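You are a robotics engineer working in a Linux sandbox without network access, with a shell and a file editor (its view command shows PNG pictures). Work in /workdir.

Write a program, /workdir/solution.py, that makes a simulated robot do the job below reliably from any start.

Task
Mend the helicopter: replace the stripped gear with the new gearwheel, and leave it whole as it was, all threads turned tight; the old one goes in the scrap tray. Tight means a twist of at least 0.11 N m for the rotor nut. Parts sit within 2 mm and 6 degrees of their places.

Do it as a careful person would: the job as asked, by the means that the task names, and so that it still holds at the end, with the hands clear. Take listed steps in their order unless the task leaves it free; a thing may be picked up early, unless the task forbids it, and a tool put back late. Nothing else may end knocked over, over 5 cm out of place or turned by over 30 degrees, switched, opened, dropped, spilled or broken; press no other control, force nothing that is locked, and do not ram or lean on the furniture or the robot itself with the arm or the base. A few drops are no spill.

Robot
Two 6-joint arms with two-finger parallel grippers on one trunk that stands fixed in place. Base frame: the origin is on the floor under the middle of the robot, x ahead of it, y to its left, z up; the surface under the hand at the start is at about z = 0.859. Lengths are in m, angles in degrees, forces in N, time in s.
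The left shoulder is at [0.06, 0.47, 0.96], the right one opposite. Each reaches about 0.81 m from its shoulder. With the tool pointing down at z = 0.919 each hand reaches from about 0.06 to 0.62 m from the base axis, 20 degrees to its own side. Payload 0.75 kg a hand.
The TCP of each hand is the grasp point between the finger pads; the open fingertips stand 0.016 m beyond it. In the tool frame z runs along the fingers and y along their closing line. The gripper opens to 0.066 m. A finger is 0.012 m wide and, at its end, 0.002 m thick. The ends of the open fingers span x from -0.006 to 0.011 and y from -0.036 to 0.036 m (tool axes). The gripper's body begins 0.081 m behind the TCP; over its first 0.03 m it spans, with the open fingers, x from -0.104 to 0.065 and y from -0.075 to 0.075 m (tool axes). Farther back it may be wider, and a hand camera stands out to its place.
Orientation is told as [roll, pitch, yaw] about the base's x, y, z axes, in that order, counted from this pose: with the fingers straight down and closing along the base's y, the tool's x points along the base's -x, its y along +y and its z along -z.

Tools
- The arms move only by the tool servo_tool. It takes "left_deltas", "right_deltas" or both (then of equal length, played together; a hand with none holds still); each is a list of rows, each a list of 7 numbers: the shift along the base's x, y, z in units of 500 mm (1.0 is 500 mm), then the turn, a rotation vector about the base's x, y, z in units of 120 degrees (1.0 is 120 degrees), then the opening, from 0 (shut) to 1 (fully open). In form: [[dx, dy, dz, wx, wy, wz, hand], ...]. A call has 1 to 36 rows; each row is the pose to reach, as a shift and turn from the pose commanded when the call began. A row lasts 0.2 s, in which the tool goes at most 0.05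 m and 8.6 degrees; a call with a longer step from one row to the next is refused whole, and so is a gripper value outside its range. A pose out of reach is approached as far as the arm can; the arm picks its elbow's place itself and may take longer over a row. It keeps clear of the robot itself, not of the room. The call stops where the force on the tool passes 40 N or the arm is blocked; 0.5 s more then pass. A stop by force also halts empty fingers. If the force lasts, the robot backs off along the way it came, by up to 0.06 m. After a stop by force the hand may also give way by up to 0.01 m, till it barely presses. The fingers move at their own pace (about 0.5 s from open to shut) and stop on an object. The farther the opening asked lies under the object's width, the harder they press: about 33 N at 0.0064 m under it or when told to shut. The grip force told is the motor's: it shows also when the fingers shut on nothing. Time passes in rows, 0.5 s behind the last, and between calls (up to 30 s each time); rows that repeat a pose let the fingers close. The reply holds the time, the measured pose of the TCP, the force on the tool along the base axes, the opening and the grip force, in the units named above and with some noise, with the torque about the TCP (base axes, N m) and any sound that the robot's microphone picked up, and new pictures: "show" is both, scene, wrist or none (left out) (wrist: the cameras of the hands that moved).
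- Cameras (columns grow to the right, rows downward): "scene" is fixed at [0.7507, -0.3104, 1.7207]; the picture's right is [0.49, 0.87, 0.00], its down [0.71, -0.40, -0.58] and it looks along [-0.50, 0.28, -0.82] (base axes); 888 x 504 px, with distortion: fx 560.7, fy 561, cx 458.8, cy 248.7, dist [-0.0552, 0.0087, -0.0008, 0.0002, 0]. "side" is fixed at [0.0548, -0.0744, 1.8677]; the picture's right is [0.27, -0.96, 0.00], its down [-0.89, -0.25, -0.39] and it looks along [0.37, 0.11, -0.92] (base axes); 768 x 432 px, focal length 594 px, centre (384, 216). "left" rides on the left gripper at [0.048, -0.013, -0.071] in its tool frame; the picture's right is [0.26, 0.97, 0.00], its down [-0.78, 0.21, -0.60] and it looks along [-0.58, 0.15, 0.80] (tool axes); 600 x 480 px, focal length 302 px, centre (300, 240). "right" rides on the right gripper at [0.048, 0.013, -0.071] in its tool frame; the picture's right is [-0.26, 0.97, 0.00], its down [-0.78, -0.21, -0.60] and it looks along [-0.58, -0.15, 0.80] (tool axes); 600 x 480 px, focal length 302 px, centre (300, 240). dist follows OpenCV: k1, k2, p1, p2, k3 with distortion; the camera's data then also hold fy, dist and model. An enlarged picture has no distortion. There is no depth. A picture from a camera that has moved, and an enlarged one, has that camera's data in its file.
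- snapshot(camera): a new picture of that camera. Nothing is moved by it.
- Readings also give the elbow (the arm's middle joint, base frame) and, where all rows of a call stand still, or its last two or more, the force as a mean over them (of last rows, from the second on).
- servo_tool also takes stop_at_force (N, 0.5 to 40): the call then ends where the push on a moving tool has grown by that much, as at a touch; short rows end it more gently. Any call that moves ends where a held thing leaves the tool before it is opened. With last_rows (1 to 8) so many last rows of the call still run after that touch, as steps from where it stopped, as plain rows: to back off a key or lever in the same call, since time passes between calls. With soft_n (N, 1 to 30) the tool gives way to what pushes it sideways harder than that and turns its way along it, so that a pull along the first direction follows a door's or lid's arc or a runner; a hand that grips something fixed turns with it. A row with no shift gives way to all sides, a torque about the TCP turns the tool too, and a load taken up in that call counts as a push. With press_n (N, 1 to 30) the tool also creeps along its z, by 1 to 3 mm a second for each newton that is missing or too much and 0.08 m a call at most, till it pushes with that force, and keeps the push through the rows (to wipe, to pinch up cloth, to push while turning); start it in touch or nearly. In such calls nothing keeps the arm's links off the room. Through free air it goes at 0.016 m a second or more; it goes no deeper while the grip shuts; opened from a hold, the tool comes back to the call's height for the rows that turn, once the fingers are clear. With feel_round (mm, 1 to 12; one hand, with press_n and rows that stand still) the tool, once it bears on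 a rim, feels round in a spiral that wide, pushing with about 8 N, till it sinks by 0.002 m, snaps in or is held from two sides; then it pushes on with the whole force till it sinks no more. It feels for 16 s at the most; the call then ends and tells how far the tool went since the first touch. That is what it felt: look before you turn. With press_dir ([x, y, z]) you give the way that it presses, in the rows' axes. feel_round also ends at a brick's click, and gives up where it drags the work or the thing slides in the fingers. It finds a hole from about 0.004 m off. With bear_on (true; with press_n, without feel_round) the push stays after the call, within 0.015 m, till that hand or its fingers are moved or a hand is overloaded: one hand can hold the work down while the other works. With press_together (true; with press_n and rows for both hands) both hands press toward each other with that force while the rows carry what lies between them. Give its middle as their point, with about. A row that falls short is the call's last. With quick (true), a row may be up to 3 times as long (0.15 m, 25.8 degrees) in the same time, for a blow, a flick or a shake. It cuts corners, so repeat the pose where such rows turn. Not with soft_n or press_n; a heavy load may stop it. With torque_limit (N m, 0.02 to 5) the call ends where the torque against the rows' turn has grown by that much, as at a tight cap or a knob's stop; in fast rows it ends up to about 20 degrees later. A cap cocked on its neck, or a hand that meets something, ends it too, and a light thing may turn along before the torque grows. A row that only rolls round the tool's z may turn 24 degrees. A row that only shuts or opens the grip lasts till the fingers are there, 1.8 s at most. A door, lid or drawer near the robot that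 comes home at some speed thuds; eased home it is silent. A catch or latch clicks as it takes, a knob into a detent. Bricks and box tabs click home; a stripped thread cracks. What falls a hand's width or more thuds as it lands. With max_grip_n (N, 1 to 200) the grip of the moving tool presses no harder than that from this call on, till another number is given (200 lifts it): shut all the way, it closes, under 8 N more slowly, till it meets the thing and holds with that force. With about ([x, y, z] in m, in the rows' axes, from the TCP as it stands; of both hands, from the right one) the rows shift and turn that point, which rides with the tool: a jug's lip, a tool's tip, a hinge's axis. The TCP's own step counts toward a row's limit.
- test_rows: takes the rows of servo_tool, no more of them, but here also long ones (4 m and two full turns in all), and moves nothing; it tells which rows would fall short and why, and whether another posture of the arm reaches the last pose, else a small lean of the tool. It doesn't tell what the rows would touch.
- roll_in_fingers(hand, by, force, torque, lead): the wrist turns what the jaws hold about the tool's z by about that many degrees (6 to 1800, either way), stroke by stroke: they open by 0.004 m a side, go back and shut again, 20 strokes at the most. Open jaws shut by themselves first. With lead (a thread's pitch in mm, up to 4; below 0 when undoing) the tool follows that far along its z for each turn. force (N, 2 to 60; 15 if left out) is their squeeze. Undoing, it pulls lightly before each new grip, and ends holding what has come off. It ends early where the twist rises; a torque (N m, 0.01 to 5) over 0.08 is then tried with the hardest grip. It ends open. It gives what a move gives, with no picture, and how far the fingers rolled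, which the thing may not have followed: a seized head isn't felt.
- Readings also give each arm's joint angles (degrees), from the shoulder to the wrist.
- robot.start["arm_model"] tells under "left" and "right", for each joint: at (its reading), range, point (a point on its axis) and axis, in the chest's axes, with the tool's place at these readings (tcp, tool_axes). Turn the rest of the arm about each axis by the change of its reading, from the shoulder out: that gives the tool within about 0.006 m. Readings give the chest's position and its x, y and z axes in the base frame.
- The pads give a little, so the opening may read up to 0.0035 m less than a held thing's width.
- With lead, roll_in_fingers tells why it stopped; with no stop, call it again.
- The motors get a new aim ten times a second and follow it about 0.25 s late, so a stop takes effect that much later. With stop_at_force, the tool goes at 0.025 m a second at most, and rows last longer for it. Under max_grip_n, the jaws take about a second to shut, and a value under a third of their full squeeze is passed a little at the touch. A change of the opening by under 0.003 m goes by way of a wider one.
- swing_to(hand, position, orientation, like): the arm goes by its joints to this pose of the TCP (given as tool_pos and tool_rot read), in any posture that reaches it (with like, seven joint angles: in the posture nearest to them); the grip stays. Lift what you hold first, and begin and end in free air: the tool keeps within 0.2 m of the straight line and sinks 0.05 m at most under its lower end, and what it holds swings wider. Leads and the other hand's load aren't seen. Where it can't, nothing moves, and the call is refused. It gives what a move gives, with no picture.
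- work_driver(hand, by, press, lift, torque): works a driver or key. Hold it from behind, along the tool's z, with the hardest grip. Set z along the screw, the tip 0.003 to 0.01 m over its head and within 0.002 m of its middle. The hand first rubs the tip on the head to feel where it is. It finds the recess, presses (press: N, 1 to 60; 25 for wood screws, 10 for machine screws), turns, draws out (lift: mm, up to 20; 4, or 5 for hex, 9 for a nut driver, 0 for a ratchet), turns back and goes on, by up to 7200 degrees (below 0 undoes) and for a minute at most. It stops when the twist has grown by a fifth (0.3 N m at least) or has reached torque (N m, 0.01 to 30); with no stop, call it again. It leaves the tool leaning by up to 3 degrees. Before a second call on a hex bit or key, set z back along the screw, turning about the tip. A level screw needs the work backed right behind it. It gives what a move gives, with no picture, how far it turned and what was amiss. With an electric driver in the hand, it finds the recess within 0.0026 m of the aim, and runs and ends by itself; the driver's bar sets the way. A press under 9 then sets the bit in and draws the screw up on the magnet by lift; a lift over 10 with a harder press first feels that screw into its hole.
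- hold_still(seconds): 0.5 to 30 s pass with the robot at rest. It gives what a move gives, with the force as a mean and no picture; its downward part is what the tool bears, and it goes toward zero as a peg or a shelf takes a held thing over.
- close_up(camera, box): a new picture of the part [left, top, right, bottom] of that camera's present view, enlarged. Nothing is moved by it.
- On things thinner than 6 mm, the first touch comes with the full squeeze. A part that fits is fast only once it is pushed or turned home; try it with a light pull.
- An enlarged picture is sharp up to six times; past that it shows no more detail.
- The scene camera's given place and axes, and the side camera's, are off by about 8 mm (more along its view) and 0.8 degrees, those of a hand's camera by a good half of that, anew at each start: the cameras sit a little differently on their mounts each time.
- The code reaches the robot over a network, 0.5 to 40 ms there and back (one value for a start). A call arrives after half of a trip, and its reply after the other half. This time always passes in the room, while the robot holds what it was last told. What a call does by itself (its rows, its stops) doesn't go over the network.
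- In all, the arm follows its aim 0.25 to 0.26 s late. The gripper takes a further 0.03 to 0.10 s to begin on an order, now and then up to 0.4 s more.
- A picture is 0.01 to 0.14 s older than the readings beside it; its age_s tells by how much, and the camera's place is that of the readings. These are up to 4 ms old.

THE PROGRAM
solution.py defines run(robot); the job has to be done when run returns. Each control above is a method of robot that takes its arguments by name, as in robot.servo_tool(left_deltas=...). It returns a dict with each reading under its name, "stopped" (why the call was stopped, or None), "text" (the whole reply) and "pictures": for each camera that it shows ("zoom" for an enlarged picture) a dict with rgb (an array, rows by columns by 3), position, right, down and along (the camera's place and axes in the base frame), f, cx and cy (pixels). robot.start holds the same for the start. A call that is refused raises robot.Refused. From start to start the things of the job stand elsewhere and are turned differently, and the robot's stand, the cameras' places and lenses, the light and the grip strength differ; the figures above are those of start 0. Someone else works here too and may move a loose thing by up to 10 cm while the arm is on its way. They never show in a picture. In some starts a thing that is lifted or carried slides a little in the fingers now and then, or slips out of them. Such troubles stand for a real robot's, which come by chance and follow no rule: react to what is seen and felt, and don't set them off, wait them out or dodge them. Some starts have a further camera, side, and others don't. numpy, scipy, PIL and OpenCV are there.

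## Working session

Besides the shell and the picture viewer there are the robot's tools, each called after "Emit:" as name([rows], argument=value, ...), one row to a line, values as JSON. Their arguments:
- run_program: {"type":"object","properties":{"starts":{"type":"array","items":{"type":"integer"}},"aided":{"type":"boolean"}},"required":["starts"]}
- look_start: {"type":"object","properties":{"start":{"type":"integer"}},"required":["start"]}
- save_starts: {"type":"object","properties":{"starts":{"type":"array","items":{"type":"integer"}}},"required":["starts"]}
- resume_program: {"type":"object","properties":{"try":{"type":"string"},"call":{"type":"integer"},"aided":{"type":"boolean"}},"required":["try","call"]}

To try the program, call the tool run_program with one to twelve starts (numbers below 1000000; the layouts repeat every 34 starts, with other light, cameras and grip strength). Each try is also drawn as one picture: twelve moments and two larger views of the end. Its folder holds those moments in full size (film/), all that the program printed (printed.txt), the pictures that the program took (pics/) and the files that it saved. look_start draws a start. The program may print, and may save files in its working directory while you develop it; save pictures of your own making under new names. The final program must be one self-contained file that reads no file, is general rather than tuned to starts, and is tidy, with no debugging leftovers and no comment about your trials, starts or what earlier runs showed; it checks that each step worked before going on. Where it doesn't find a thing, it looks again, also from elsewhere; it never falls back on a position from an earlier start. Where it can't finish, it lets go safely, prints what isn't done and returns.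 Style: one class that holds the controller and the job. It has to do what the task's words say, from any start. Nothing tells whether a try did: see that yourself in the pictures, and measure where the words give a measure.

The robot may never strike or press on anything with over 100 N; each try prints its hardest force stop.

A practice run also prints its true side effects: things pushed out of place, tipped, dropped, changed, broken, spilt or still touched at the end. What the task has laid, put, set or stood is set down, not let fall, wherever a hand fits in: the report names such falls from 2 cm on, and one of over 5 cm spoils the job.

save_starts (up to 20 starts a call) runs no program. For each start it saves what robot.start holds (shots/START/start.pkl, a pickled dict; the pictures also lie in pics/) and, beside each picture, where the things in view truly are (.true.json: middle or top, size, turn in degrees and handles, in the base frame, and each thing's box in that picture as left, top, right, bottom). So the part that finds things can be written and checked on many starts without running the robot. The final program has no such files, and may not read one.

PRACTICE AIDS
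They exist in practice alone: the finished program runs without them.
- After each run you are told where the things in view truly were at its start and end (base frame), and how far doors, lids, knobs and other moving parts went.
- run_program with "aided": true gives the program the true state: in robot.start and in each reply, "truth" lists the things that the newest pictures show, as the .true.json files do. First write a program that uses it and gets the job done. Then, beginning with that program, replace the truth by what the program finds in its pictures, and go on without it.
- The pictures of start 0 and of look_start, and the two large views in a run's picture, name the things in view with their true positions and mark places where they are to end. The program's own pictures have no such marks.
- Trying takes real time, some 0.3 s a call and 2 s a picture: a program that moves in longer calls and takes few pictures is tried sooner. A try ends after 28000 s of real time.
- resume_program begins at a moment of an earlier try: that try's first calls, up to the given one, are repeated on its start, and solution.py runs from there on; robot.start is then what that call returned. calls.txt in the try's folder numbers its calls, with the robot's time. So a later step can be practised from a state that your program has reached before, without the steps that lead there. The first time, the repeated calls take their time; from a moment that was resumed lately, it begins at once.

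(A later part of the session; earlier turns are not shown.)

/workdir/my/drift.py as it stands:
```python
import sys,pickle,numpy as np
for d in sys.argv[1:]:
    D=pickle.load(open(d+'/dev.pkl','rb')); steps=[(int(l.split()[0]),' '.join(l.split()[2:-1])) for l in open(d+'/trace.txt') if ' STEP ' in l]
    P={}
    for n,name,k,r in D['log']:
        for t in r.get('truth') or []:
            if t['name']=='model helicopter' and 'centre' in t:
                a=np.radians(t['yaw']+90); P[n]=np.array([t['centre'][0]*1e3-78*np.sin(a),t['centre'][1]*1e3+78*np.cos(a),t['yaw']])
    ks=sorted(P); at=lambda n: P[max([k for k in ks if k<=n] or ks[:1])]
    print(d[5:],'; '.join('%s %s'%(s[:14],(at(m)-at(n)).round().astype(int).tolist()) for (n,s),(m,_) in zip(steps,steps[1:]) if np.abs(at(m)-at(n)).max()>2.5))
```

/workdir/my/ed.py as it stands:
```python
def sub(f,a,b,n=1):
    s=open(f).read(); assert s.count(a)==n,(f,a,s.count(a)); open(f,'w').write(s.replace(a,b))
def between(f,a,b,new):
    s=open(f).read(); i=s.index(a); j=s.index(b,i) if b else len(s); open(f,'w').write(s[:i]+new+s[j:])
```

Emit:
run_program(starts=[0,101,105,109,110,111], aided=true)

```text
start 0: the program ran to its end; ended at 1376 s after 760 calls; force stops 0; side effects: none; picture: runs/022_start0/film.png
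truly, at the start (base frame, m): gearwheel middle [0.348, 0.279, 0.876], turned -93.0 degrees; bearing bridge middle [0.448, 0.12, 0.945], turned -90.0 degrees; swashplate middle [0.448, 0.12, 0.961], turned -90.0 degrees; rotor head middle [0.448, 0.12, 0.985], turned -90.0 degrees; rotor nut middle [0.448, 0.12, 1.006], turned -90.0 degrees; stripped gear middle [0.448, 0.12, 0.928], turned -90.0 degrees; scrap tray top [0.413, -0.265, 0.872], turned -90.0 degrees; model helicopter middle [0.448, 0.042, 0.938], turned -90.0 degrees; scrap tray middle [0.413, -0.265, 0.881], turned -90.0 degrees; nut driver middle [0.605, 0.27, 0.877], turned 180.0 degrees; brass wool ball middle [0.62, -0.04, 0.888], turned -90.0 degrees
truly, at the end (base frame, m): gearwheel middle [0.441, 0.128, 0.928], turned -100.0 degrees; bearing bridge middle [0.441, 0.128, 0.945], turned -101.0 degrees; swashplate middle [0.441, 0.128, 0.961], turned -80.0 degrees; rotor head middle [0.441, 0.128, 0.985], turned -101.0 degrees; rotor nut middle [0.441, 0.128, 1.006], turned 77.0 degrees; stripped gear middle [0.415, -0.265, 0.88], turned -150.0 degrees; scrap tray top [0.413, -0.265, 0.872], turned -90.0 degrees; white battery plug middle [0.607, 0.559, 0.872], turned 179.0 degrees; white battery minus lead middle [0.609, 0.633, 0.872]; white battery plus lead middle [0.616, 0.633, 0.872]; scrap tray middle [0.413, -0.265, 0.881], turned -90.0 degrees; flight battery middle [0.608, 0.729, 0.883], turned -91.0 degrees
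truly, parts that move: pitch stick turns from 0 (shut) to 27 (open) degrees: -0 at the start, -0 to -0 on the way, -0 at the end; roll gimbal turns from 0 (shut) to 25 (open) degrees: 0 at the start, 0 to 0 on the way, 0 at the end; tape measure hook slides from 0 (shut) to 50 (open) mm: -0 at the start, -0 to -0 on the way, -0 at the end; rear left motor turns from 0 (shut) to 360 (open) degrees: -0 at the start, -0 to -0 on the way, -0 at the end; temperature dial turns from 0 (shut) to 240 (open) degrees: 0 at the start, 0 to 0 on the way, 0 at the end; throttle stick turns from -27 (shut) to 27 (open) degrees: -27 at the start, -27 to -27 on the way, -27 at the end; transmitter power switch turns from -12 (shut) to 12 (open) degrees: -12 at the start, -12 to -12 on the way, -12 at the end; charge current dial turns from 0 (shut) to 240 (open) degrees: 0 at the start, 0 to 0 on the way, 0 at the end
197 SLIP swashplate g 8.1 height 30 on mast [-92.  89.] moved (tool x,y) [ 71. -23.] ([0.278, 0.179, 0.859], 0)
Trying again: the swashplate slipped out of the fingers.
Trying again: the swashplate was not where it had been.
Trying again: the fingers missed the swashplate.
Trying again: the fingers reach below the bridge.
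Trying again: the fingers reach below the bridge.
The nut is tight at about 0.28 N m.
The helicopter is mended.

start 101: the program ran to its end; ended at 1121 s after 633 calls; force stops 0; side effects: none; picture: runs/022_start101/film.png
truly, at the start (base frame, m): gearwheel middle [0.424, 0.419, 0.876], turned -55.0 degrees; bearing bridge middle [0.398, 0.17, 0.945], turned -90.0 degrees; swashplate middle [0.398, 0.17, 0.961], turned -90.0 degrees; rotor head middle [0.398, 0.17, 0.985], turned -90.0 degrees; rotor nut middle [0.398, 0.17, 1.006], turned -90.0 degrees; stripped gear middle [0.398, 0.17, 0.928], turned -90.0 degrees; scrap tray top [0.363, -0.215, 0.872], turned -90.0 degrees; model helicopter middle [0.398, 0.092, 0.938], turned -90.0 degrees; scrap tray middle [0.363, -0.215, 0.881], turned -90.0 degrees; nut driver middle [0.555, 0.32, 0.877], turned 180.0 degrees; speed controller board middle [0.59, 0.19, 0.882], turned -90.0 degrees; brass wool ball middle [0.57, 0.01, 0.888], turned -90.0 degrees
truly, at the end (base frame, m): gearwheel middle [0.391, 0.173, 0.928], turned -95.0 degrees; bearing bridge middle [0.391, 0.173, 0.945], turned -95.0 degrees; swashplate middle [0.391, 0.173, 0.961], turned -95.0 degrees; rotor head middle [0.391, 0.173, 0.985], turned -96.0 degrees; rotor nut middle [0.391, 0.173, 1.006], turned 135.0 degrees; stripped gear middle [0.364, -0.214, 0.88], turned -149.0 degrees; scrap tray top [0.363, -0.215, 0.872], turned -90.0 degrees; white battery plug middle [0.557, 0.61, 0.872], turned 179.0 degrees; white battery minus lead middle [0.559, 0.683, 0.872]; white battery plus lead middle [0.566, 0.683, 0.872]; blue battery plug middle [0.61, 0.56, 0.872], turned 1.0 degrees; blue battery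 plus lead middle [0.603, 0.487, 0.872]; blue battery minus lead middle [0.611, 0.487, 0.872]; flight battery middle [0.558, 0.779, 0.883], turned -91.0 degrees; nut driver middle [0.555, 0.32, 0.877], turned 180.0 degrees; orange battery plug middle [0.631, 0.65, 0.872], turned -178.0 degrees
truly, parts that move: pitch stick turns from 0 (shut) to 27 (open) degrees: -0 at the start, -0 to -0 on the way, -0 at the end; tape measure hook slides from 0 (shut) to 50 (open) mm: -0 at the start, -0 to -0 on the way, -0 at the end; throttle stick turns from -27 (shut) to 27 (open) degrees: -27 at the start, -27 to -27 on the way, -27 at the end; temperature dial turns from 0 (shut) to 240 (open) degrees: 0 at the start, 0 to 0 on the way, 0 at the end; fume fan switch turns from -12 (shut) to 12 (open) degrees: -12 at the start, -12 to -12 on the way, -12 at the end
Trying again: the swashplate slipped out of the fingers.
The nut is tight at about 0.21 N m.
The helicopter is mended.

start 105: the program ran to its end; ended at 1155 s after 664 calls; force stops 0; side effects: none; picture: runs/022_start105/film.png
truly, at the start (base frame, m): gearwheel middle [0.318, 0.236, 0.876], turned 133.0 degrees; bearing bridge middle [0.448, 0.12, 0.945], turned -90.0 degrees; swashplate middle [0.448, 0.12, 0.961], turned -90.0 degrees; rotor head middle [0.448, 0.12, 0.985], turned -90.0 degrees; rotor nut middle [0.448, 0.12, 1.006], turned -90.0 degrees; stripped gear middle [0.448, 0.12, 0.928], turned -90.0 degrees; scrap tray top [0.413, -0.265, 0.872], turned -90.0 degrees; model helicopter middle [0.448, 0.042, 0.938], turned -90.0 degrees; scrap tray middle [0.413, -0.265, 0.881], turned -90.0 degrees; nut driver middle [0.605, 0.27, 0.877], turned 180.0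 degrees
truly, at the end (base frame, m): gearwheel middle [0.44, 0.13, 0.928], turned 142.0 degrees; bearing bridge middle [0.44, 0.13, 0.945], turned -97.0 degrees; swashplate middle [0.44, 0.13, 0.961], turned -98.0 degrees; rotor head middle [0.44, 0.13, 0.985], turned -98.0 degrees; rotor nut middle [0.44, 0.13, 1.006], turned 109.0 degrees; stripped gear middle [0.412, -0.263, 0.88], turned -149.0 degrees; scrap tray top [0.413, -0.265, 0.872], turned -90.0 degrees; white battery plug middle [0.607, 0.56, 0.872], turned 179.0 degrees; white battery minus lead middle [0.609, 0.633, 0.872]; white battery plus lead middle [0.616, 0.633, 0.872]; scrap tray middle [0.413, -0.265, 0.881], turned -90.0 degrees
truly, parts that move: pitch stick turns from 0 (shut) to 27 (open) degrees: -0 at the start, -0 to -0 on the way, -0 at the end; roll gimbal turns from 0 (shut) to 25 (open) degrees: 0 at the start, 0 to 0 on the way, 0 at the end; tape measure hook slides from 0 (shut) to 50 (open) mm: -0 at the start, -0 to -0 on the way, -0 at the end; rear left motor turns from 0 (shut) to 360 (open) degrees: -0 at the start, -0 to -0 on the way, -0 at the end; temperature dial turns from 0 (shut) to 240 (open) degrees: 0 at the start, 0 to 0 on the way, 0 at the end; throttle stick turns from -27 (shut) to 27 (open) degrees: -27 at the start, -27 to -27 on the way, -27 at the end; transmitter power switch turns from -12 (shut) to 12 (open) degrees: -12 at the start, -12 to -12 on the way, -12 at the end; yaw gimbal turns from 0 (shut) to 25 (open) degrees: 0 at the start, 0 to 0 on the way, 0 at the end
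Trying again: the fingers reach below the nut.
Trying again: the old gear was not where it had been.
The nut is tight at about 0.18 N m.
The helicopter is mended.

start 109: the program ran to its end; ended at 1270 s after 715 calls; force stops 0; side effects: none; picture: runs/022_start109/film.png
truly, at the start (base frame, m): gearwheel middle [0.333, 0.234, 0.876], turned 158.0 degrees; bearing bridge middle [0.448, 0.12, 0.945], turned -90.0 degrees; swashplate middle [0.448, 0.12, 0.961], turned -90.0 degrees; rotor head middle [0.448, 0.12, 0.985], turned -90.0 degrees; rotor nut middle [0.448, 0.12, 1.006], turned -90.0 degrees; stripped gear middle [0.448, 0.12, 0.928], turned -90.0 degrees; scrap tray top [0.413, -0.265, 0.872], turned -90.0 degrees; model helicopter middle [0.448, 0.042, 0.938], turned -90.0 degrees; scrap tray middle [0.413, -0.265, 0.881], turned -90.0 degrees; nut driver middle [0.605, 0.27, 0.877], turned 180.0 degrees
truly, at the end (base frame, m): gearwheel middle [0.434, 0.126, 0.928], turned 146.0 degrees; bearing bridge middle [0.434, 0.126, 0.945], turned -95.0 degrees; swashplate middle [0.434, 0.126, 0.961], turned -95.0 degrees; rotor head middle [0.434, 0.126, 0.985], turned -95.0 degrees; rotor nut middle [0.434, 0.125, 1.006], turned 133.0 degrees; stripped gear middle [0.414, -0.266, 0.88], turned -117.0 degrees; scrap tray top [0.413, -0.265, 0.872], turned -90.0 degrees; white battery plug middle [0.607, 0.56, 0.872], turned 179.0 degrees; white battery minus lead middle [0.609, 0.633, 0.872]; white battery plus lead middle [0.616, 0.633, 0.872]; scrap tray middle [0.413, -0.265, 0.881], turned -90.0 degrees; flight battery middle [0.608, 0.729, 0.883], turned -91.0 degrees
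truly, parts that move: pitch stick turns from 0 (shut) to 27 (open) degrees: -0 at the start, -0 to -0 on the way, -0 at the end; roll gimbal turns from 0 (shut) to 25 (open) degrees: 0 at the start, 0 to 0 on the way, 0 at the end; tape measure hook slides from 0 (shut) to 50 (open) mm: -0 at the start, -0 to -0 on the way, -0 at the end; rear left motor turns from 0 (shut) to 360 (open) degrees: -0 at the start, -0 to -0 on the way, -0 at the end; temperature dial turns from 0 (shut) to 240 (open) degrees: 0 at the start, 0 to 0 on the way, 0 at the end; throttle stick turns from -27 (shut) to 27 (open) degrees: -27 at the start, -27 to -27 on the way, -27 at the end; transmitter power switch turns from -12 (shut) to 12 (open) degrees: -12 at the start, -12 to -12 on the way, -12 at the end; yaw gimbal turns from 0 (shut) to 25 (open) degrees: 0 at the start, 0 to 0 on the way, 0 at the end
Trying again: the old gear was not where it had been.
400 SLIP swashplate g 8.4 height 31 on mast [-61. 191.] moved (tool x,y) [ 2. -5.] ([0.363, 0.311, 0.877], 0)
Trying again: the swashplate slipped out of the fingers.
418 SLIP swashplate g 4.8 height 167 on mast [-63. 192.] moved (tool x,y) [  1. -17.] ([0.349, 0.31, 0.877], 0)
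Trying again: the swashplate slipped out of the fingers.
The nut is tight at about 0.20 N m.
The helicopter is mended.

start 110: the program ran to its end; ended at 1207 s after 673 calls; force stops 0; side effects: none; picture: runs/022_start110/film.png
truly, at the start (base frame, m): gearwheel middle [0.371, 0.293, 0.876], turned -142.0 degrees; bearing bridge middle [0.398, 0.07, 0.945], turned -90.0 degrees; swashplate middle [0.398, 0.07, 0.961], turned -90.0 degrees; rotor head middle [0.398, 0.07, 0.985], turned -90.0 degrees; rotor nut middle [0.398, 0.07, 1.006], turned -90.0 degrees; stripped gear middle [0.398, 0.07, 0.928], turned -90.0 degrees; scrap tray top [0.363, -0.315, 0.872], turned -90.0 degrees; model helicopter middle [0.398, -0.008, 0.938], turned -90.0 degrees; scrap tray middle [0.363, -0.315, 0.881], turned -90.0 degrees; nut driver middle [0.555, 0.22, 0.877], turned 180.0 degrees; speed controller board middle [0.59, 0.09, 0.882], turned -90.0 degrees; flight battery middle [0.615, 0.291, 0.883], turned 91.0 degrees
truly, at the end (base frame, m): gearwheel middle [0.393, 0.077, 0.928], turned -151.0 degrees; bearing bridge middle [0.392, 0.077, 0.945], turned -91.0 degrees; swashplate middle [0.392, 0.077, 0.961], turned -91.0 degrees; rotor head middle [0.392, 0.077, 0.985], turned -91.0 degrees; rotor nut middle [0.393, 0.077, 1.006], turned 133.0 degrees; stripped gear middle [0.361, -0.311, 0.88], turned -27.0 degrees; scrap tray top [0.363, -0.315, 0.872], turned -90.0 degrees; scrap tray middle [0.363, -0.315, 0.881], turned -90.0 degrees
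truly, parts that move: pitch stick turns from 0 (shut) to 27 (open) degrees: -0 at the start, -0 to -0 on the way, -0 at the end; temperature dial turns from 0 (shut) to 240 (open) degrees: 0 at the start, 0 to 0 on the way, 0 at the end; throttle stick turns from -27 (shut) to 27 (open) degrees: -27 at the start, -27 to -27 on the way, -27 at the end; tape measure hook slides from 0 (shut) to 50 (open) mm: -0 at the start, -0 to -0 on the way, -0 at the end; rear left motor turns from 0 (shut) to 360 (open) degrees: -0 at the start, -0 to -0 on the way, -0 at the end; transmitter power switch turns from -12 (shut) to 12 (open) degrees: -12 at the start, -12 to -12 on the way, -12 at the end; soldering station switch turns from -12 (shut) to 12 (open) degrees: -12 at the start, -12 to -12 on the way, -12 at the end; fan rotor turns from 0 (shut) to 360 (open) degrees: 0 at the start, 0 to 0 on the way, 0 at the end
Trying again: the fingers reach below the nut.
Trying again: the old gear was not where it had been.
The nut is tight at about 0.20 N m.
The helicopter is mended.

start 111: the program ran to its end; ended at 1240 s after 706 calls; force stops 0; side effects: none; picture: runs/022_start111/film.png
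truly, at the start (base frame, m): gearwheel middle [0.431, 0.344, 0.876], turned 110.0 degrees; bearing bridge middle [0.398, 0.07, 0.945], turned -90.0 degrees; swashplate middle [0.398, 0.07, 0.961], turned -90.0 degrees; rotor head middle [0.398, 0.07, 0.985], turned -90.0 degrees; rotor nut middle [0.398, 0.07, 1.006], turned -90.0 degrees; stripped gear middle [0.398, 0.07, 0.928], turned -90.0 degrees; scrap tray top [0.363, -0.315, 0.872], turned -90.0 degrees; model helicopter middle [0.398, -0.008, 0.938], turned -90.0 degrees; scrap tray middle [0.363, -0.315, 0.881], turned -90.0 degrees; nut driver middle [0.555, 0.22, 0.877], turned 180.0 degrees; speed controller board middle [0.59, 0.09, 0.882], turned -90.0 degrees
truly, at the end (base frame, m): gearwheel middle [0.389, 0.087, 0.928], turned 92.0 degrees; bearing bridge middle [0.389, 0.087, 0.945], turned -88.0 degrees; swashplate middle [0.389, 0.087, 0.961], turned -89.0 degrees; rotor head middle [0.389, 0.087, 0.985], turned -89.0 degrees; rotor nut middle [0.389, 0.087, 1.006], turned 155.0 degrees; stripped gear middle [0.364, -0.317, 0.88], turned -91.0 degrees; scrap tray top [0.363, -0.315, 0.872], turned -90.0 degrees; white battery minus lead middle [0.559, 0.583, 0.872]; white battery plug middle [0.557, 0.51, 0.872], turned 179.0 degrees; white battery plus lead middle [0.566, 0.583, 0.872]; flight battery middle [0.558, 0.679, 0.883], turned -91.0 degrees; scrap tray middle [0.363, -0.315, 0.881], turned -90.0 degrees; tape measure hook middle [0.517, 0.834, 0.881], slid to -0.0 (shut 0.0, open 0.05); blue battery plug middle [0.61, 0.46, 0.872], turned 1.0 degrees; orange battery plug middle [0.631, 0.55, 0.872], turned -178.0 degrees; orange battery minus lead middle [0.629, 0.623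, 0.872]
truly, parts that move: tape measure hook slides from 0 (shut) to 50 (open) mm: -0 at the start, -0 to -0 on the way, -0 at the end; pitch stick turns from 0 (shut) to 27 (open) degrees: -0 at the start, -0 to -0 on the way, -0 at the end; roll gimbal turns from 0 (shut) to 25 (open) degrees: 0 at the start, 0 to 0 on the way, 0 at the end; rear left motor turns from 0 (shut) to 360 (open) degrees: -0 at the start, -0 to -0 on the way, -0 at the end; temperature dial turns from 0 (shut) to 240 (open) degrees: 0 at the start, 0 to 0 on the way, 0 at the end; soldering station switch turns from -12 (shut) to 12 (open) degrees: -12 at the start, -12 to -12 on the way, -12 at the end; throttle stick turns from -27 (shut) to 27 (open) degrees: -27 at the start, -27 to -27 on the way, -27 at the end; transmitter power switch turns from -12 (shut) to 12 (open) degrees: -12 at the start, -12 to -12 on the way, -12 at the end
Trying again: the fingers reach below the nut.
Trying again: the fingers reach below the nut.
Trying again: the fingers reach below the nut.
The nut is tight at about 0.19 N m.
The helicopter is mended.
```

```bash
cd /workdir; grep -E "swashplate" runs/022_start0/trace.txt | cut -c1-165; echo; grep -B3 "reach below" runs/022_start0/trace.txt runs/022_start111/trace.txt | grep -E "settle|shut|nut in" | cut -d- -f2- | cut -c1-140
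```

```text
182 STEP lay_aside swashplate t=312
182 grip ('left', 'swashplate') (-90, 0)
185   see#35 swashplate in helicopter True [0.52] [ 0.1 -0.1 84.1] h -0.3 t 0.2 [0.447, 0.118, 0.961] -88.0 0
187   see#36 swashplate in helicopter True [0.47] [ 0.1 -0.1 84.3] h -0.2 t 0.2 [0.447, 0.118, 0.961] -88.0 0
194   see#37 swashplate in left True [0.51] [ 2.4  0.4 19.4] h -91.2 t 179.4 [0.448, 0.118, 1.026] -87.0 0
195 spot ('left', 'swashplate') [-89.  88.] 92
197 SLIP swashplate g 8.1 height 30 on mast [-92.  89.] moved (tool x,y) [ 71. -23.] ([0.278, 0.179, 0.859], 0)
198 MISHAP lay_aside swashplate the swashplate slipped out of the fingers
199 grip ('left', 'swashplate') (210, 10)
204   see#39 swashplate in None False [-0.0, 0.17] [349.2 202.7 868. ] h 92.1 t 0.0 [0.278, 0.179, 0.859] 29.0 0
206   see#40 swashplate in None True [-0.0, 0.52] [276.9 181.1 867.3] h 91.0 t 0.0 [0.278, 0.179, 0.859] 29.0 0
206 MISHAP lay_aside swashplate the swashplate was not where it had been
206 grip ('left', 'swashplate') (-90, 0)
209   see#41 swashplate in None True [0.22, 0.56] [275.1 175.6 866.4] h 94.5 t 0.0 [0.278, 0.179, 0.859] 29.0 0
211   see#42 swashplate in None True [0.16, 0.33] [271.9 172.9 865.3] h 99.4 t 0.0 [0.278, 0.179, 0.859] 29.0 0
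217 MISHAP lay_aside swashplate the fingers missed the swashplate
218 grip ('left', 'swashplate') (-90, 0)
221   see#43 swashplate in None True [0.3, 0.56] [276.7 173.9 865.2] h 103.7 t 0.0 [0.279, 0.179, 0.859] 29.0 0
223   see#44 swashplate in None True [0.27, 0.4] [274.4 171.1 864.9] h 108.7 t 0.0 [0.279, 0.179, 0.859] 29.0 0
230   see#45 swashplate in left True [0.38, 0.53] [ 1.7 -0.4 25.6] h -86.5 t 177.8 [0.278, 0.176, 0.89] 41.0 0
231 spot ('left', 'swashplate') [-90.  88.] 92
234   see#47 swashplate in left True [0.51] [ 1.4 -0.2 26. ] h -86.8 t 177.9 [0.35, 0.204, 0.887] 28.0 2
239   see#48 swashplate in None True [0.58] [351.7 201.4 869.8] h 91.6 t 0.0 [0.352, 0.205, 0.877] 28.0 0
430 STEP mount swashplate t=837
430 grip ('left', 'swashplate') (-90, 0)
433   see#98 swashplate in None True [0.62] [349.5 202.7 868.8] h 91.9 t 0.0 [0.352, 0.205, 0.877] 28.0 0
435   see#99 swashplate in None True [0.54] [348.9 202.6 868.9] h 91.4 t 0.0 [0.352, 0.205, 0.877] 28.0 0
442   see#100 swashplate in left True [0.55] [ 3.1  0.1 18.6] h -90.4 t 179.0 [0.353, 0.204, 0.908] 23.0 1
445   see#102 swashplate in left True [0.43, 0.45] [ 3.1  0.3 18.7] h -90.7 t 179.0 [0.452, 0.121, 1.035] -66.0 1
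455   see#104 swashplate in left True [0.43, 0.45] [ 3.2  0.4 18.6] h -90.5 t 179.2 [0.449, 0.117, 0.977] -66.0 0
461   see#105 swashplate in helicopter True [0.46, 0.46, 0.46] [ 0.2  0.  84.3] h -3.5 t 0.1 [0.45, 0.117, 0.961] -66.0 0

245   settle 0 [ 0.1 -0.3 -0.9]
247   shut tip [ 0.63  0.24 71.15] yaw -87.5 tilt 0.2 F [5.3, -5.1, 0.5] Tz 0.03 w 19.6 g 24.3 
262   settle 8 [ 0.1  0.3 -2.2]
264   shut tip [-0.35  0.86 71.47] yaw -87.8 tilt 0.6 F [0.0, 1.2, -0.2] Tz 0.02 w 19.5 g 23.5 
79   see#18 nut in helicopter True [0.53] [ -0.1  -0.  134.2] h -0.0 t 0.1 [0.396, 0.072, 1.009] 78.0 0
80   settle 1 [-0.4  0.2 -1. ]
82   shut tip [  1.58   0.54 134.67] yaw 160.4 tilt 0.6 F [-3.9, 4.1, 0.3] Tz -0.05 w 24.6 g 23.9 
115   see#22 nut in helicopter True [0.66] [  0.    0.  135.8] h -0.0 t 0.0 [0.393, 0.077, 1.011] -13.0 0
116   settle 1 [-0.4  0.5 -0.7]
118   shut tip [  1.83   0.9  135.55] yaw 160.7 tilt 0.6 F [-3.8, 3.8, 0.0] Tz -0.02 w 24.7 g 24.2 
124   see#24 nut in helicopter True [0.69] [  0.1   0.  135.9] h -0.0 t 0.0 [0.392, 0.078, 1.011] -13.0 0
125   settle 0 [0.8 0.5 0.2]
127   shut tip [  4.24  -0.9  135.18] yaw 160.7 tilt 0.2 F [8.0, -7.2, 0.7] Tz -0.05 w 23.3 g 24.3 
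```

```bash
cd /workdir && grep -B8 -A5 "swashplate slipped" runs/022_start101/trace.txt | cut -c1-165; python3 my/drift.py runs/022*
```

```text
174 STEP lay_aside swashplate t=301
174 grip ('left', 'swashplate') (-90, 0)
178   see#35 helicopter in None True [0.49] [403.4 178.8 868.7] h 1.0 t 0.0 [0.398, 0.091, 0.938] -90.0 0
178   see#35 swashplate in helicopter True [0.55] [-0.  -0.1 84. ] h -0.1 t 0.2 [0.397, 0.169, 0.961] -90.0 0
180   see#36 helicopter in None True [0.48] [403.6 178.7 868.7] h 1.1 t 0.0 [0.398, 0.091, 0.938] -90.0 0
180   see#36 swashplate in helicopter True [0.46, 0.47] [-0.1 -0.1 83.8] h 0.5 t 0.2 [0.397, 0.169, 0.961] -90.0 0
181   settle 0 [ 0.5  0.1 -0.1]
183   shut tip [ 0.1   0.44 87.72] yaw -88.5 tilt 0.2 F [-2.2, 3.5, 0.6] Tz 0.03 w 33.0 g 22.8 
184 MISHAP lay_aside swashplate the swashplate slipped out of the fingers
185 grip ('left', 'swashplate') (-90, 0)
188   see#37 helicopter in None True [0.48] [403.4 178.8 868.7] h 1.0 t 0.0 [0.398, 0.091, 0.938] -90.0 0
188   see#37 swashplate in helicopter True [0.54] [ 0.2  0.  84.2] h -0.8 t 0.0 [0.398, 0.169, 0.961] -90.0 0
190   see#38 helicopter in None True [0.48] [403.6 178.8 868.7] h 1.1 t 0.0 [0.398, 0.091, 0.938] -90.0 0
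190   see#38 swashplate in helicopter True [0.49] [ 0.3 -0.  84. ] h -0.3 t 0.0 [0.398, 0.169, 0.961] -90.0 0
022_start0 tighten_nut [-10, 11, -15]
022_start101 tighten_nut [-4, 3, -5]
022_start105 undo_nut [-1, 4, -1]; tighten_nut [-6, 4, -6]
022_start109 undo_nut [-8, 5, 4]; tighten_nut [-4, 3, -8]
022_start110 undo_nut [-5, 6, 1]
022_start111 undo_nut [-7, 13, 3]; tighten_nut [-3, 3, -1]
```

```bash
cd /workdir; ls; ls my my/src; wc -l my/src/*.py; cat my/build.sh; cat solution.py
```

```text
my
pics
runs
shots
solution.py
src
start0
my:
F1.pkl
G0.pkl
G1.pkl
__pycache__
ba.py
ba0.py
baretest.py
base.py
build.sh
core.py
dev.py
dims.py
drift.py
dry.py
ed.py
fing0.py
kin.py
m.png
model0.py
mont.py
mstat.py
ortho.py
plot.py
pm.py
sag.npy
sagfit.py
scantest.py
src_v1
stiff.py
tips.py
top.py
vis.py
cd /workdir/src && cat [a-z]_*.py > ../my/core.py
import sys; sys.path.insert(0,'/workdir/my')
from dev import *
def run(robot): main(robot,lambda m:m.repair())ls: cannot access 'my/src': No such file or directory
wc: 'my/src/*.py': No such file or directory
```

```bash
cd /workdir/my/src; cat a_geometry.py b_shapes.py c_models.py
```

```text
bash: cd: /workdir/my/src: No such file or directory
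cat: a_geometry.py: No such file or directory
cat: b_shapes.py: No such file or directory
cat: c_models.py: No such file or directory
```

```bash
cd /workdir/my/src; cat d_pictures.py e_class.py
```

```text
bash: cd: /workdir/my/src: No such file or directory
cat: d_pictures.py: No such file or directory
cat: e_class.py: No such file or directory
```

```bash
cd /workdir/my/src; cat f_finding.py g_moving.py
```

```text
bash: cd: /workdir/my/src: No such file or directory
cat: f_finding.py: No such file or directory
cat: g_moving.py: No such file or directory
```

```bash
cd /workdir/my/src; cat h_handling.py
```

```text
bash: cd: /workdir/my/src: No such file or directory
cat: h_handling.py: No such file or directory
```

```bash
cd /workdir/my/src; cat i_job.py; cat ../dev.py; cat ../ed.py
```

```text
bash: cd: /workdir/my/src: No such file or directory
cat: i_job.py: No such file or directory
cat: ../dev.py: No such file or directory
cat: ../ed.py: No such file or directory
```

```bash
cd /workdir/src; wc -l *.py; cat a_geometry.py b_shapes.py c_models.py
```

```text
  158 a_geometry.py
   86 b_shapes.py
  126 c_models.py
   73 d_pictures.py
  258 e_class.py
  176 f_finding.py
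  172 g_moving.py
  278 h_handling.py
  185 i_job.py
 1512 total
"""Replace the stripped main gear of a model helicopter.

Lengths are in mm and angles in radians, except where a name says degrees.
"""
from types import SimpleNamespace

import cv2
import numpy as np
from numpy.linalg import inv, norm, solve
from scipy.spatial import ConvexHull
from scipy.spatial.transform import Rotation


# ---------------------------------------------------------------- poses

DOWN = np.diag([-1.0, 1.0, -1.0])


def unit(v):
    return v / np.maximum(norm(v, axis=-1, keepdims=True), 1e-12)


def turn(vector):
    return cv2.Rodrigues(np.array(vector, float))[0]


def frame(place=(0, 0, 0), axes=np.eye(3)):
    pose = np.eye(4)
    pose[:3, :3], pose[:3, 3] = axes, place
    return pose


def upright(place=(0, 0, 0), degrees=0.0):
    return frame(place, turn([0, 0, np.radians(degrees)]))


def pointing_down(place, degrees=0.0, lean=0.0):
    """A tool pose; lean tips the fingers the way that the hand camera looks."""
    return upright(place, degrees) @ frame(axes=turn([0, -np.radians(lean), 0]) @ DOWN)


def carry(pose, points):
    return np.asarray(points, float) @ pose[:3, :3].T + pose[:3, 3]


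def twist(step):
    return frame(step[:3], turn(step[3:]))


def gap(goal, pose):
    """Shift and rotation vector, along the base axes, from pose to goal."""
    rotation = Rotation.from_matrix(goal[:3, :3] @ pose[:3, :3].T)
    return np.r_[goal[:3, 3] - pose[:3, 3], rotation.as_rotvec()]


def moved(pose, step):
    return frame(pose[:3, 3] + step[:3], turn(step[3:]) @ pose[:3, :3])


def raised(pose, height):
    return frame((0, 0, height)) @ pose


def adjoint(pose):
    axes = pose[:3, :3]
    return np.block([[axes, np.cross(pose[:3, 3], axes.T).T], [np.zeros((3, 3)), axes]])


def polar(radius, degrees):
    return carry(upright(degrees=degrees), (radius, 0, 0))


def heading(pose):
    return np.degrees(np.arctan2(-pose[0, 1], pose[1, 1]))


def tilt(pose):
    return np.degrees(np.arccos(np.clip(pose[2, 2], -1, 1)))


def wrap(degrees, period=360.0):
    return (degrees + period / 2) % period - period / 2


def spread(mm, degrees):
    return np.r_[np.broadcast_to(mm, 3), np.radians(np.broadcast_to(degrees, 3))]


# ---------------------------------------------------------------- arms

JOINTS = [0, 1, 3, 4, 5, 6]
STIFFNESS = np.array([43.0, 265.0, 227.0, 10.0, 37.0, 10.4])  # N m a radian


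def make_arm(start, side):
    model = start["arm_model"][side]
    chest = frame(np.array(start["chest position"]) * 1e3, np.array(start["chest axes"]).T)
    axes = Rotation.from_matrix(np.array(model["tool_axes"]).T).as_matrix()
    points = carry(chest, np.array(model["point"])[JOINTS] * 1e3)
    home = chest @ frame(np.array(model["tcp"]) * 1e3, axes)
    shoulder, elbow, wrist = points[[1, 2, 4]]
    return SimpleNamespace(
        at=np.radians(model["at"])[JOINTS], points=points, home=home,
        axes=unit(np.array(model["axis"])[JOINTS] @ chest[:3, :3].T),
        shoulder=shoulder, span=0.989 * (norm(elbow - shoulder) + norm(wrist - elbow)),
        hand=norm(home[:3, 3] - wrist), joints=None, aim=None, width=None, opening=1.0,
        offset=np.zeros(6), trim=np.zeros(6), way=np.zeros(6), astray=False)


def forward(arm, joints):
    """The tool's pose, and each joint's screw about the base origin."""
    pose, axes, points = np.eye(4), [], []
    for axis, point, angle in zip(arm.axes, arm.points, joints - arm.at):
        axes.append(pose[:3, :3] @ axis)
        points.append(carry(pose, point))
        rotation = turn(axis * angle)
        pose = pose @ frame(point - rotation @ point, rotation)
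    return pose @ arm.home, np.hstack([np.cross(points, axes), axes]).T


def backward(arm, goal, joints):
    """The joint angles, near the given ones, that come closest to the goal."""
    scale = np.array([1, 1, 1, 200, 200, 200.0])
    for _ in range(40):
        pose, screws = forward(arm, joints)
        error = gap(goal, pose) * scale
        if np.abs(error).max() < 0.005:
            break
        slope = adjoint(frame(-pose[:3, 3])) @ screws * scale[:, None]
        step = solve(slope.T @ slope + 4 * np.eye(6), slope.T @ error)
        joints = joints + step * min(1, 0.3 / np.abs(step).max())
        joints[2] = max(joints[2], np.radians(8))
    return joints


def aim_for(arm, joints):
    """The pose to command so that, for all their sag and friction, the joints read these angles."""
    wrist = carry(forward(arm, joints)[0], (0, 0, -arm.hand))
    lever = norm((wrist - arm.shoulder)[:2]) / 400
    sag = np.radians([0.04, 1.25 * lever - 0.36, 0.6, 0, 0, 0]) + arm.trim
    friction = np.radians([0.22, 0.12 + 0.55 * lever, 0.5, 0.18, 0.2, 0.38])
    return forward(arm, joints - sag + friction * arm.way)[0]


def azimuth(arm, place):
    x, y = place[:2] - arm.shoulder[:2]
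    return np.degrees(np.arctan2(y, x))


def wrist_roll(arm, pose):
    """Degrees by which a tool pose is turned out of the arm's own plane."""
    return wrap(heading(pose) - azimuth(arm, pose[:3, 3]))


def headroom(arm, pose):
    """How far the tool could rise from a pose before the arm is stretched out."""
    wrist = carry(pose, (0, 0, -arm.hand)) - arm.shoulder
    return np.sqrt(max(arm.span ** 2 - wrist[:2] @ wrist[:2], 0)) - wrist[2]

# ---------------------------------------------------------------- shapes

def piece(points=(), along=(0, 0, 1), bulge=0.0, solids=()):
    """Samples of visible edges, and the convex solids that hide what lies behind them.

    A sample with a bulge lies on the axis of a round rod and stands for its outline.
    """
    points = np.array(points, float).reshape(-1, 3)
    return SimpleNamespace(
        points=points, along=unit(np.broadcast_to(np.array(along, float), points.shape)),
        bulge=np.broadcast_to(bulge, len(points)), solids=list(solids))


def join(*pieces):
    return piece(np.vstack([p.points for p in pieces]), np.vstack([p.along for p in pieces]),
                 np.concatenate([p.bulge for p in pieces]), sum((p.solids for p in pieces), []))


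def line(a, b, count, bulge=0.0):
    a, b = np.array(a, float), np.array(b, float)
    return piece(a + (np.arange(count)[:, None] + 0.5) / count * (b - a), b - a, bulge)


def path(corners, count):
    return join(*(line(a, b, count) for a, b in zip(corners, corners[1:])))


def rod(a, b, radius, count):
    return join(line(a, b, count, radius), line(a, b, count, -radius))


def ring(z, radius, count, x=0.0, y=0.0):
    angle = (np.arange(count) + 0.5) * 2 * np.pi / count
    c, s = np.cos(angle), np.sin(angle)
    return piece(np.c_[x + radius * c, y + radius * s, z + 0 * c], np.c_[-s, c, 0 * c])


def ball(centre, radius):
    return join(*(rod(centre - way, centre + way, radius, 1) for way in 0.1 * np.eye(3)[:2]))


def solid(corners):
    corners = np.array(corners, float)
    faces = ConvexHull(corners).equations
    faces = faces[np.unique(faces.round(4), axis=0, return_index=True)[1]]
    return piece(solids=[SimpleNamespace(corners=corners, faces=faces)])


def box(xs, ys, zs):
    return solid([(x, y, z) for x in xs for y in ys for z in zs])


def drum(low, high, radius, x=0.0, y=0.0):
    return solid(np.vstack([ring(z, radius, 16, x, y).points for z in (low, high)]))


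def disc(low, high, radius, count):
    return join(ring(low, radius, count), ring(high, radius, count), drum(low, high, radius))


def bulk(shape):
    """Points that together span the shape."""
    return np.vstack([shape.points] + [body.corners for body in shape.solids])


def outline(shape, eye):
    sight = eye - shape.points
    sight -= shape.along * (sight * shape.along).sum(1, keepdims=True)
    near = np.clip(np.abs(shape.bulge) / np.maximum(norm(sight, axis=1), 1e-6), 0, 1)
    sight = unit(sight)
    aside = np.cross(shape.along, sight) * (shape.bulge * np.sqrt(1 - near ** 2))[:, None]
    return shape.points + aside + sight * (np.abs(shape.bulge) * near)[:, None]


def hidden(shape, points, eye, skin):
    """Which points lie behind the shape's solids, shrunk by skin."""
    result = np.zeros(len(points), bool)
    for faces in (body.faces for body in shape.solids):
        slope = (eye - points) @ faces[:, :3].T
        slope[np.abs(slope) < 1e-9] = 1e-9
        cross = -(points @ faces[:, :3].T + faces[:, 3] + skin) / slope
        enter = np.where(slope < 0, cross, 0).max(1, initial=0)
        result |= enter < np.where(slope > 0, cross, 1).min(1, initial=1)
    return result


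MAST_TOP, PIN_TOP, THREAD_TOP, THREAD_FOOT, TRAY_FLOOR = 141.0, 80.0, 137.5, 132.0, 4.0


def finger_shape(side):
    """One finger in the tool's axes, its pad at y = 0."""
    far, near, back = (-1.14, 0, 16), (8.7, 0, 16), (8.7, side * 1.7, 16)
    far_root, back_root = (-15.1, side * 3.8, -24), (16.8, side * 19.2, -24)
    return join(
        line(far, near, 6), line(far, far_root, 14), line(back, back_root, 14),
        solid([far, near, back, (-1.14, side * 1.7, 16), far_root, back_root,
               (16.8, side * 3.8, -24), (-15.1, side * 19.2, -24)]),
        solid([(x, side * y, -24) for x in (-15.1, 16.8) for y in (3.8, 19.2)]
              + [(x, side * y, -60) for x in (-20, 22) for y in (4, 34)]))


def body_shape():
    """The airframe: the origin is on the bench under the mast, the nose along +y."""
    canopy = [(0, 62, 64), (10, 62, 61), (18, 62, 53), (20, 62, 43), (10, 62, 25), (0, 80, 64),
              (12, 80, 60), (22, 80, 43), (10, 80, 22), (12, 115, 38), (0, 131, 33)]
    flank = [(62, 21), (62, 52), (-64, 52), (-64, 36), (-40, 21)]
    pieces = [
        rod((0, -70, 42.2), (0, -240, 42.2), 4.1, 16), box((-16, 4), (-280, -235), (15, 90)),
        rod((0, 0, 54), (0, 0, 131), 2.95, 12), ring(MAST_TOP, 2, 8), drum(52, MAST_TOP, 2.8),
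        line((-13.8, -63.9, 52), (13.8, -63.9, 52), 5), ring(60, 4.2, 10, 0, 37),
        solid([(x, y, z) for x in (-14, 14) for y, z in flank]),
        solid([(s * x, y, z) for s in (1, -1) for x, y, z in canopy])]
    for s in (1, -1):
        pieces += [
            rod((s * 40, -55, 2.5), (s * 40, 68, 2.5), 2.5, 14),
            line((s * 13.8, -63.9, 52), (s * 13.8, 60, 52), 14),
            line((s * 13.8, -40, 20.7), (s * 13.8, 60, 20.7), 10),
            line((s * 13.8, -63.9, 36), (s * 13.8, -40, 20.7), 3),
            rod((0, s * 52, 54), (0, s * 52, 68), 4.5, 3), drum(52, 70, 4.5, 0, s * 52),
            ring(70, 4.5, 10, 0, s * 52), ring(PIN_TOP, 2.2, 6, 0, s * 52),
            path([(s * x, 62.5, z) for x, z in [(0, 64.4), (10.4, 61.4), (18.2, 52.8), (20.5, 43)]], 3),
            path([(s * x, 80, z) for x, z in [(0, 63.7), (10.9, 60.7), (19, 52)]], 3)]
        for y in (-32.3, 45.6):
            pieces += [rod((s * 17, y, 22.2), (s * 29, y, 19.9), 2, 2),
                       rod((s * 31, y, 19), (s * 38, y, 10.3), 2, 2)]
    return join(*pieces)


def gear_shape():
    holes = [ring(7.2, 4.45, 8, x, y) for x, y, _ in ring(0, 20.4, 6).points]
    return join(ring(0, 31.7, 30), ring(7.2, 31.7, 30), drum(0, 7.2, 30.5),
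                disc(7.2, 17, 9.9, 16), ring(17, 3.3, 8), *holes)


def bridge_shape():
    pieces = [box((-10, 10), (-58, 58), (0, 4.8)), disc(4.8, 14, 10, 16), ring(14, 3.35, 8)]
    for s in (1, -1):
        pieces += [line((s * 10, -54, z), (s * 10, 54, z), 14) for z in (0, 4.8)]
        pieces += [path([(x, s * y, 4.8) for x, y in [(-10, 56.2), (-6.2, 60.1), (6.2, 60.1), (10, 56.2)]], 2),
                   ring(4.8, 2.8, 6, 0, s * 52.1)]
    return join(*pieces)


def swashplate_shape():
    links = [ball(centre, 2.2) for centre in ring(6.8, 20.9, 6).points[::2]]
    return join(disc(2.4, 10.8, 16.8, 24), ring(16, 13, 20), drum(12.5, 16, 13),
                ring(18, 8, 14), drum(16, 18, 8), ring(18, 3.35, 8), *links)


def head_shape():
    blade = [(6.5, 34), (-4, 34), (-15.5, 60), (-15.5, 168), (0, 176), (6.5, 172)]
    pieces = [rod((0, 0, 1), (0, 0, 16), 8.9, 4), disc(0, 30, 8.9, 16), ring(30, 3.35, 8)]
    for s in (1, -1):
        grip = [(4.7, 10), (4.7, 35.7), (-4.7, 35.7), (-4.7, 10)]
        paddle = [(53.9, 9.35), (77.8, 9.35), (77.8, -9.35), (53.9, -9.35), (53.9, 9.35)]
        pieces += [
            path([(x, s * y, 26.1) for x, y in grip], 4), box((-4.7, 4.7), (s * 5, s * 35.7), (18, 26.1)),
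            path([(s * x, y, 9.4) for x, y in paddle], 4), box((s * 54, s * 78), (-9.4, 9.4), (6.8, 9.4)),
            solid([(s * x, s * y, z) for z in (21, 23) for x, y in blade])]
        pieces += [line((x, s * 10, 18), (x, s * 34, 18), 4) for x in (4.7, -4.7)]
        pieces += [line((s * x, s * 62, 22.2), (s * x, s * 160, 22.2), 10) for x in (6.5, -15.45)]
        pieces += [line((s * 6.5, s * y, 23.2), (-s * 15.45, s * y, 23.2), 4) for y in (150.6, 160.8)]
    return join(*pieces)


def nut_shape():
    return join(disc(4.6, 13, 12.65, 24), ring(13, 3.4, 10), rod((0, 0, 5), (0, 0, 12), 12.65, 2))


def tray_shape():
    wall = join(line((55, -44, 26), (55, 44, 26), 10), line((52, -44, 26), (52, 44, 26), 10),
                line((55, -44, 0), (55, 44, 0), 6))
    quarters = [upright(degrees=degrees) for degrees in (0, 90, 180, 270)]
    corners = box((52, 55), (-52, 52), (0, 26)).solids[0].corners
    return join(*(join(piece(carry(q, wall.points), carry(q, wall.along)), solid(carry(q, corners)))
                  for q in quarters))


def hand_boxes(width):
    """The gripper and its camera in the tool's axes: x from, x to, half breadth, lowest z."""
    return [(-4, 11, width / 2 + 4, 16), (-15, 17, width / 2 + 19, 0), (-20, 22, width / 2 + 34, -24),
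            (-30, 30, 75, -76), (-104, 65, 50, -81), (25, 88, 42, -52)]


def thing(shape, colour, paint, period, **more):
    """paint: points that show the colour; period: degrees of turn after which it looks the same."""
    return SimpleNamespace(shape=shape, bulk=bulk(shape), colour=colour, paint=paint, period=period, **more)


# seat: the height of a part's foot on the mast; grip: that of the fingertips over its foot;
# across: its width there; square: the jaws must close along its x; leans: how the hand may lean.
THINGS = {
    "helicopter": thing(body_shape(), "yellow", line((-9, 71, 63), (9, 71, 63), 5).points, 360),
    "scrap tray": thing(tray_shape(), "red", ring(26, 25, 8).points, 90),
    "old gear": thing(gear_shape(), "yellow", ring(7.2, 13.5, 12).points, 60,
                      seat=52, grip=9.5, across=20, square=False, leans=(0, 10, 20, 30)),
    "new gear": thing(gear_shape(), "plain", ring(7.2, 13.5, 12).points, 60,
                      seat=52, grip=9.5, across=20, square=False, leans=(0, 10, 20, 30)),
    "bridge": thing(bridge_shape(), "plain", line((0, -48, 5), (0, 48, 5), 8).points, 180,
                    seat=70, grip=3.0, across=20, square=True, leans=(0, 10, 20)),
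    "swashplate": thing(swashplate_shape(), "blue", ring(10.8, 15.3, 12).points, 120,
                        seat=84, grip=3.5, across=33.6, square=True, leans=(0, 10, 20)),
    "rotor head": thing(head_shape(), "blue", [(0, y, 26.1) for y in (-25, -20, -15, 15, 20, 25)], 180,
                        seat=102, grip=14, across=18, square=True, leans=(0, 10)),
    "nut": thing(nut_shape(), "red", ring(13, 8, 8).points, 20,
                 seat=132, grip=2.5, across=25, square=False, leans=(0,)),
}
STACK = ("old gear", "bridge", "swashplate", "rotor head", "nut")
SHAPES = {name: about.shape for name, about in THINGS.items()}
SHAPES.update({f"{side} finger {s}": finger_shape(s) for side in ("left", "right") for s in (1, -1)})
FINGERTIP = np.array([3.0, 0.0, 16.0])
```

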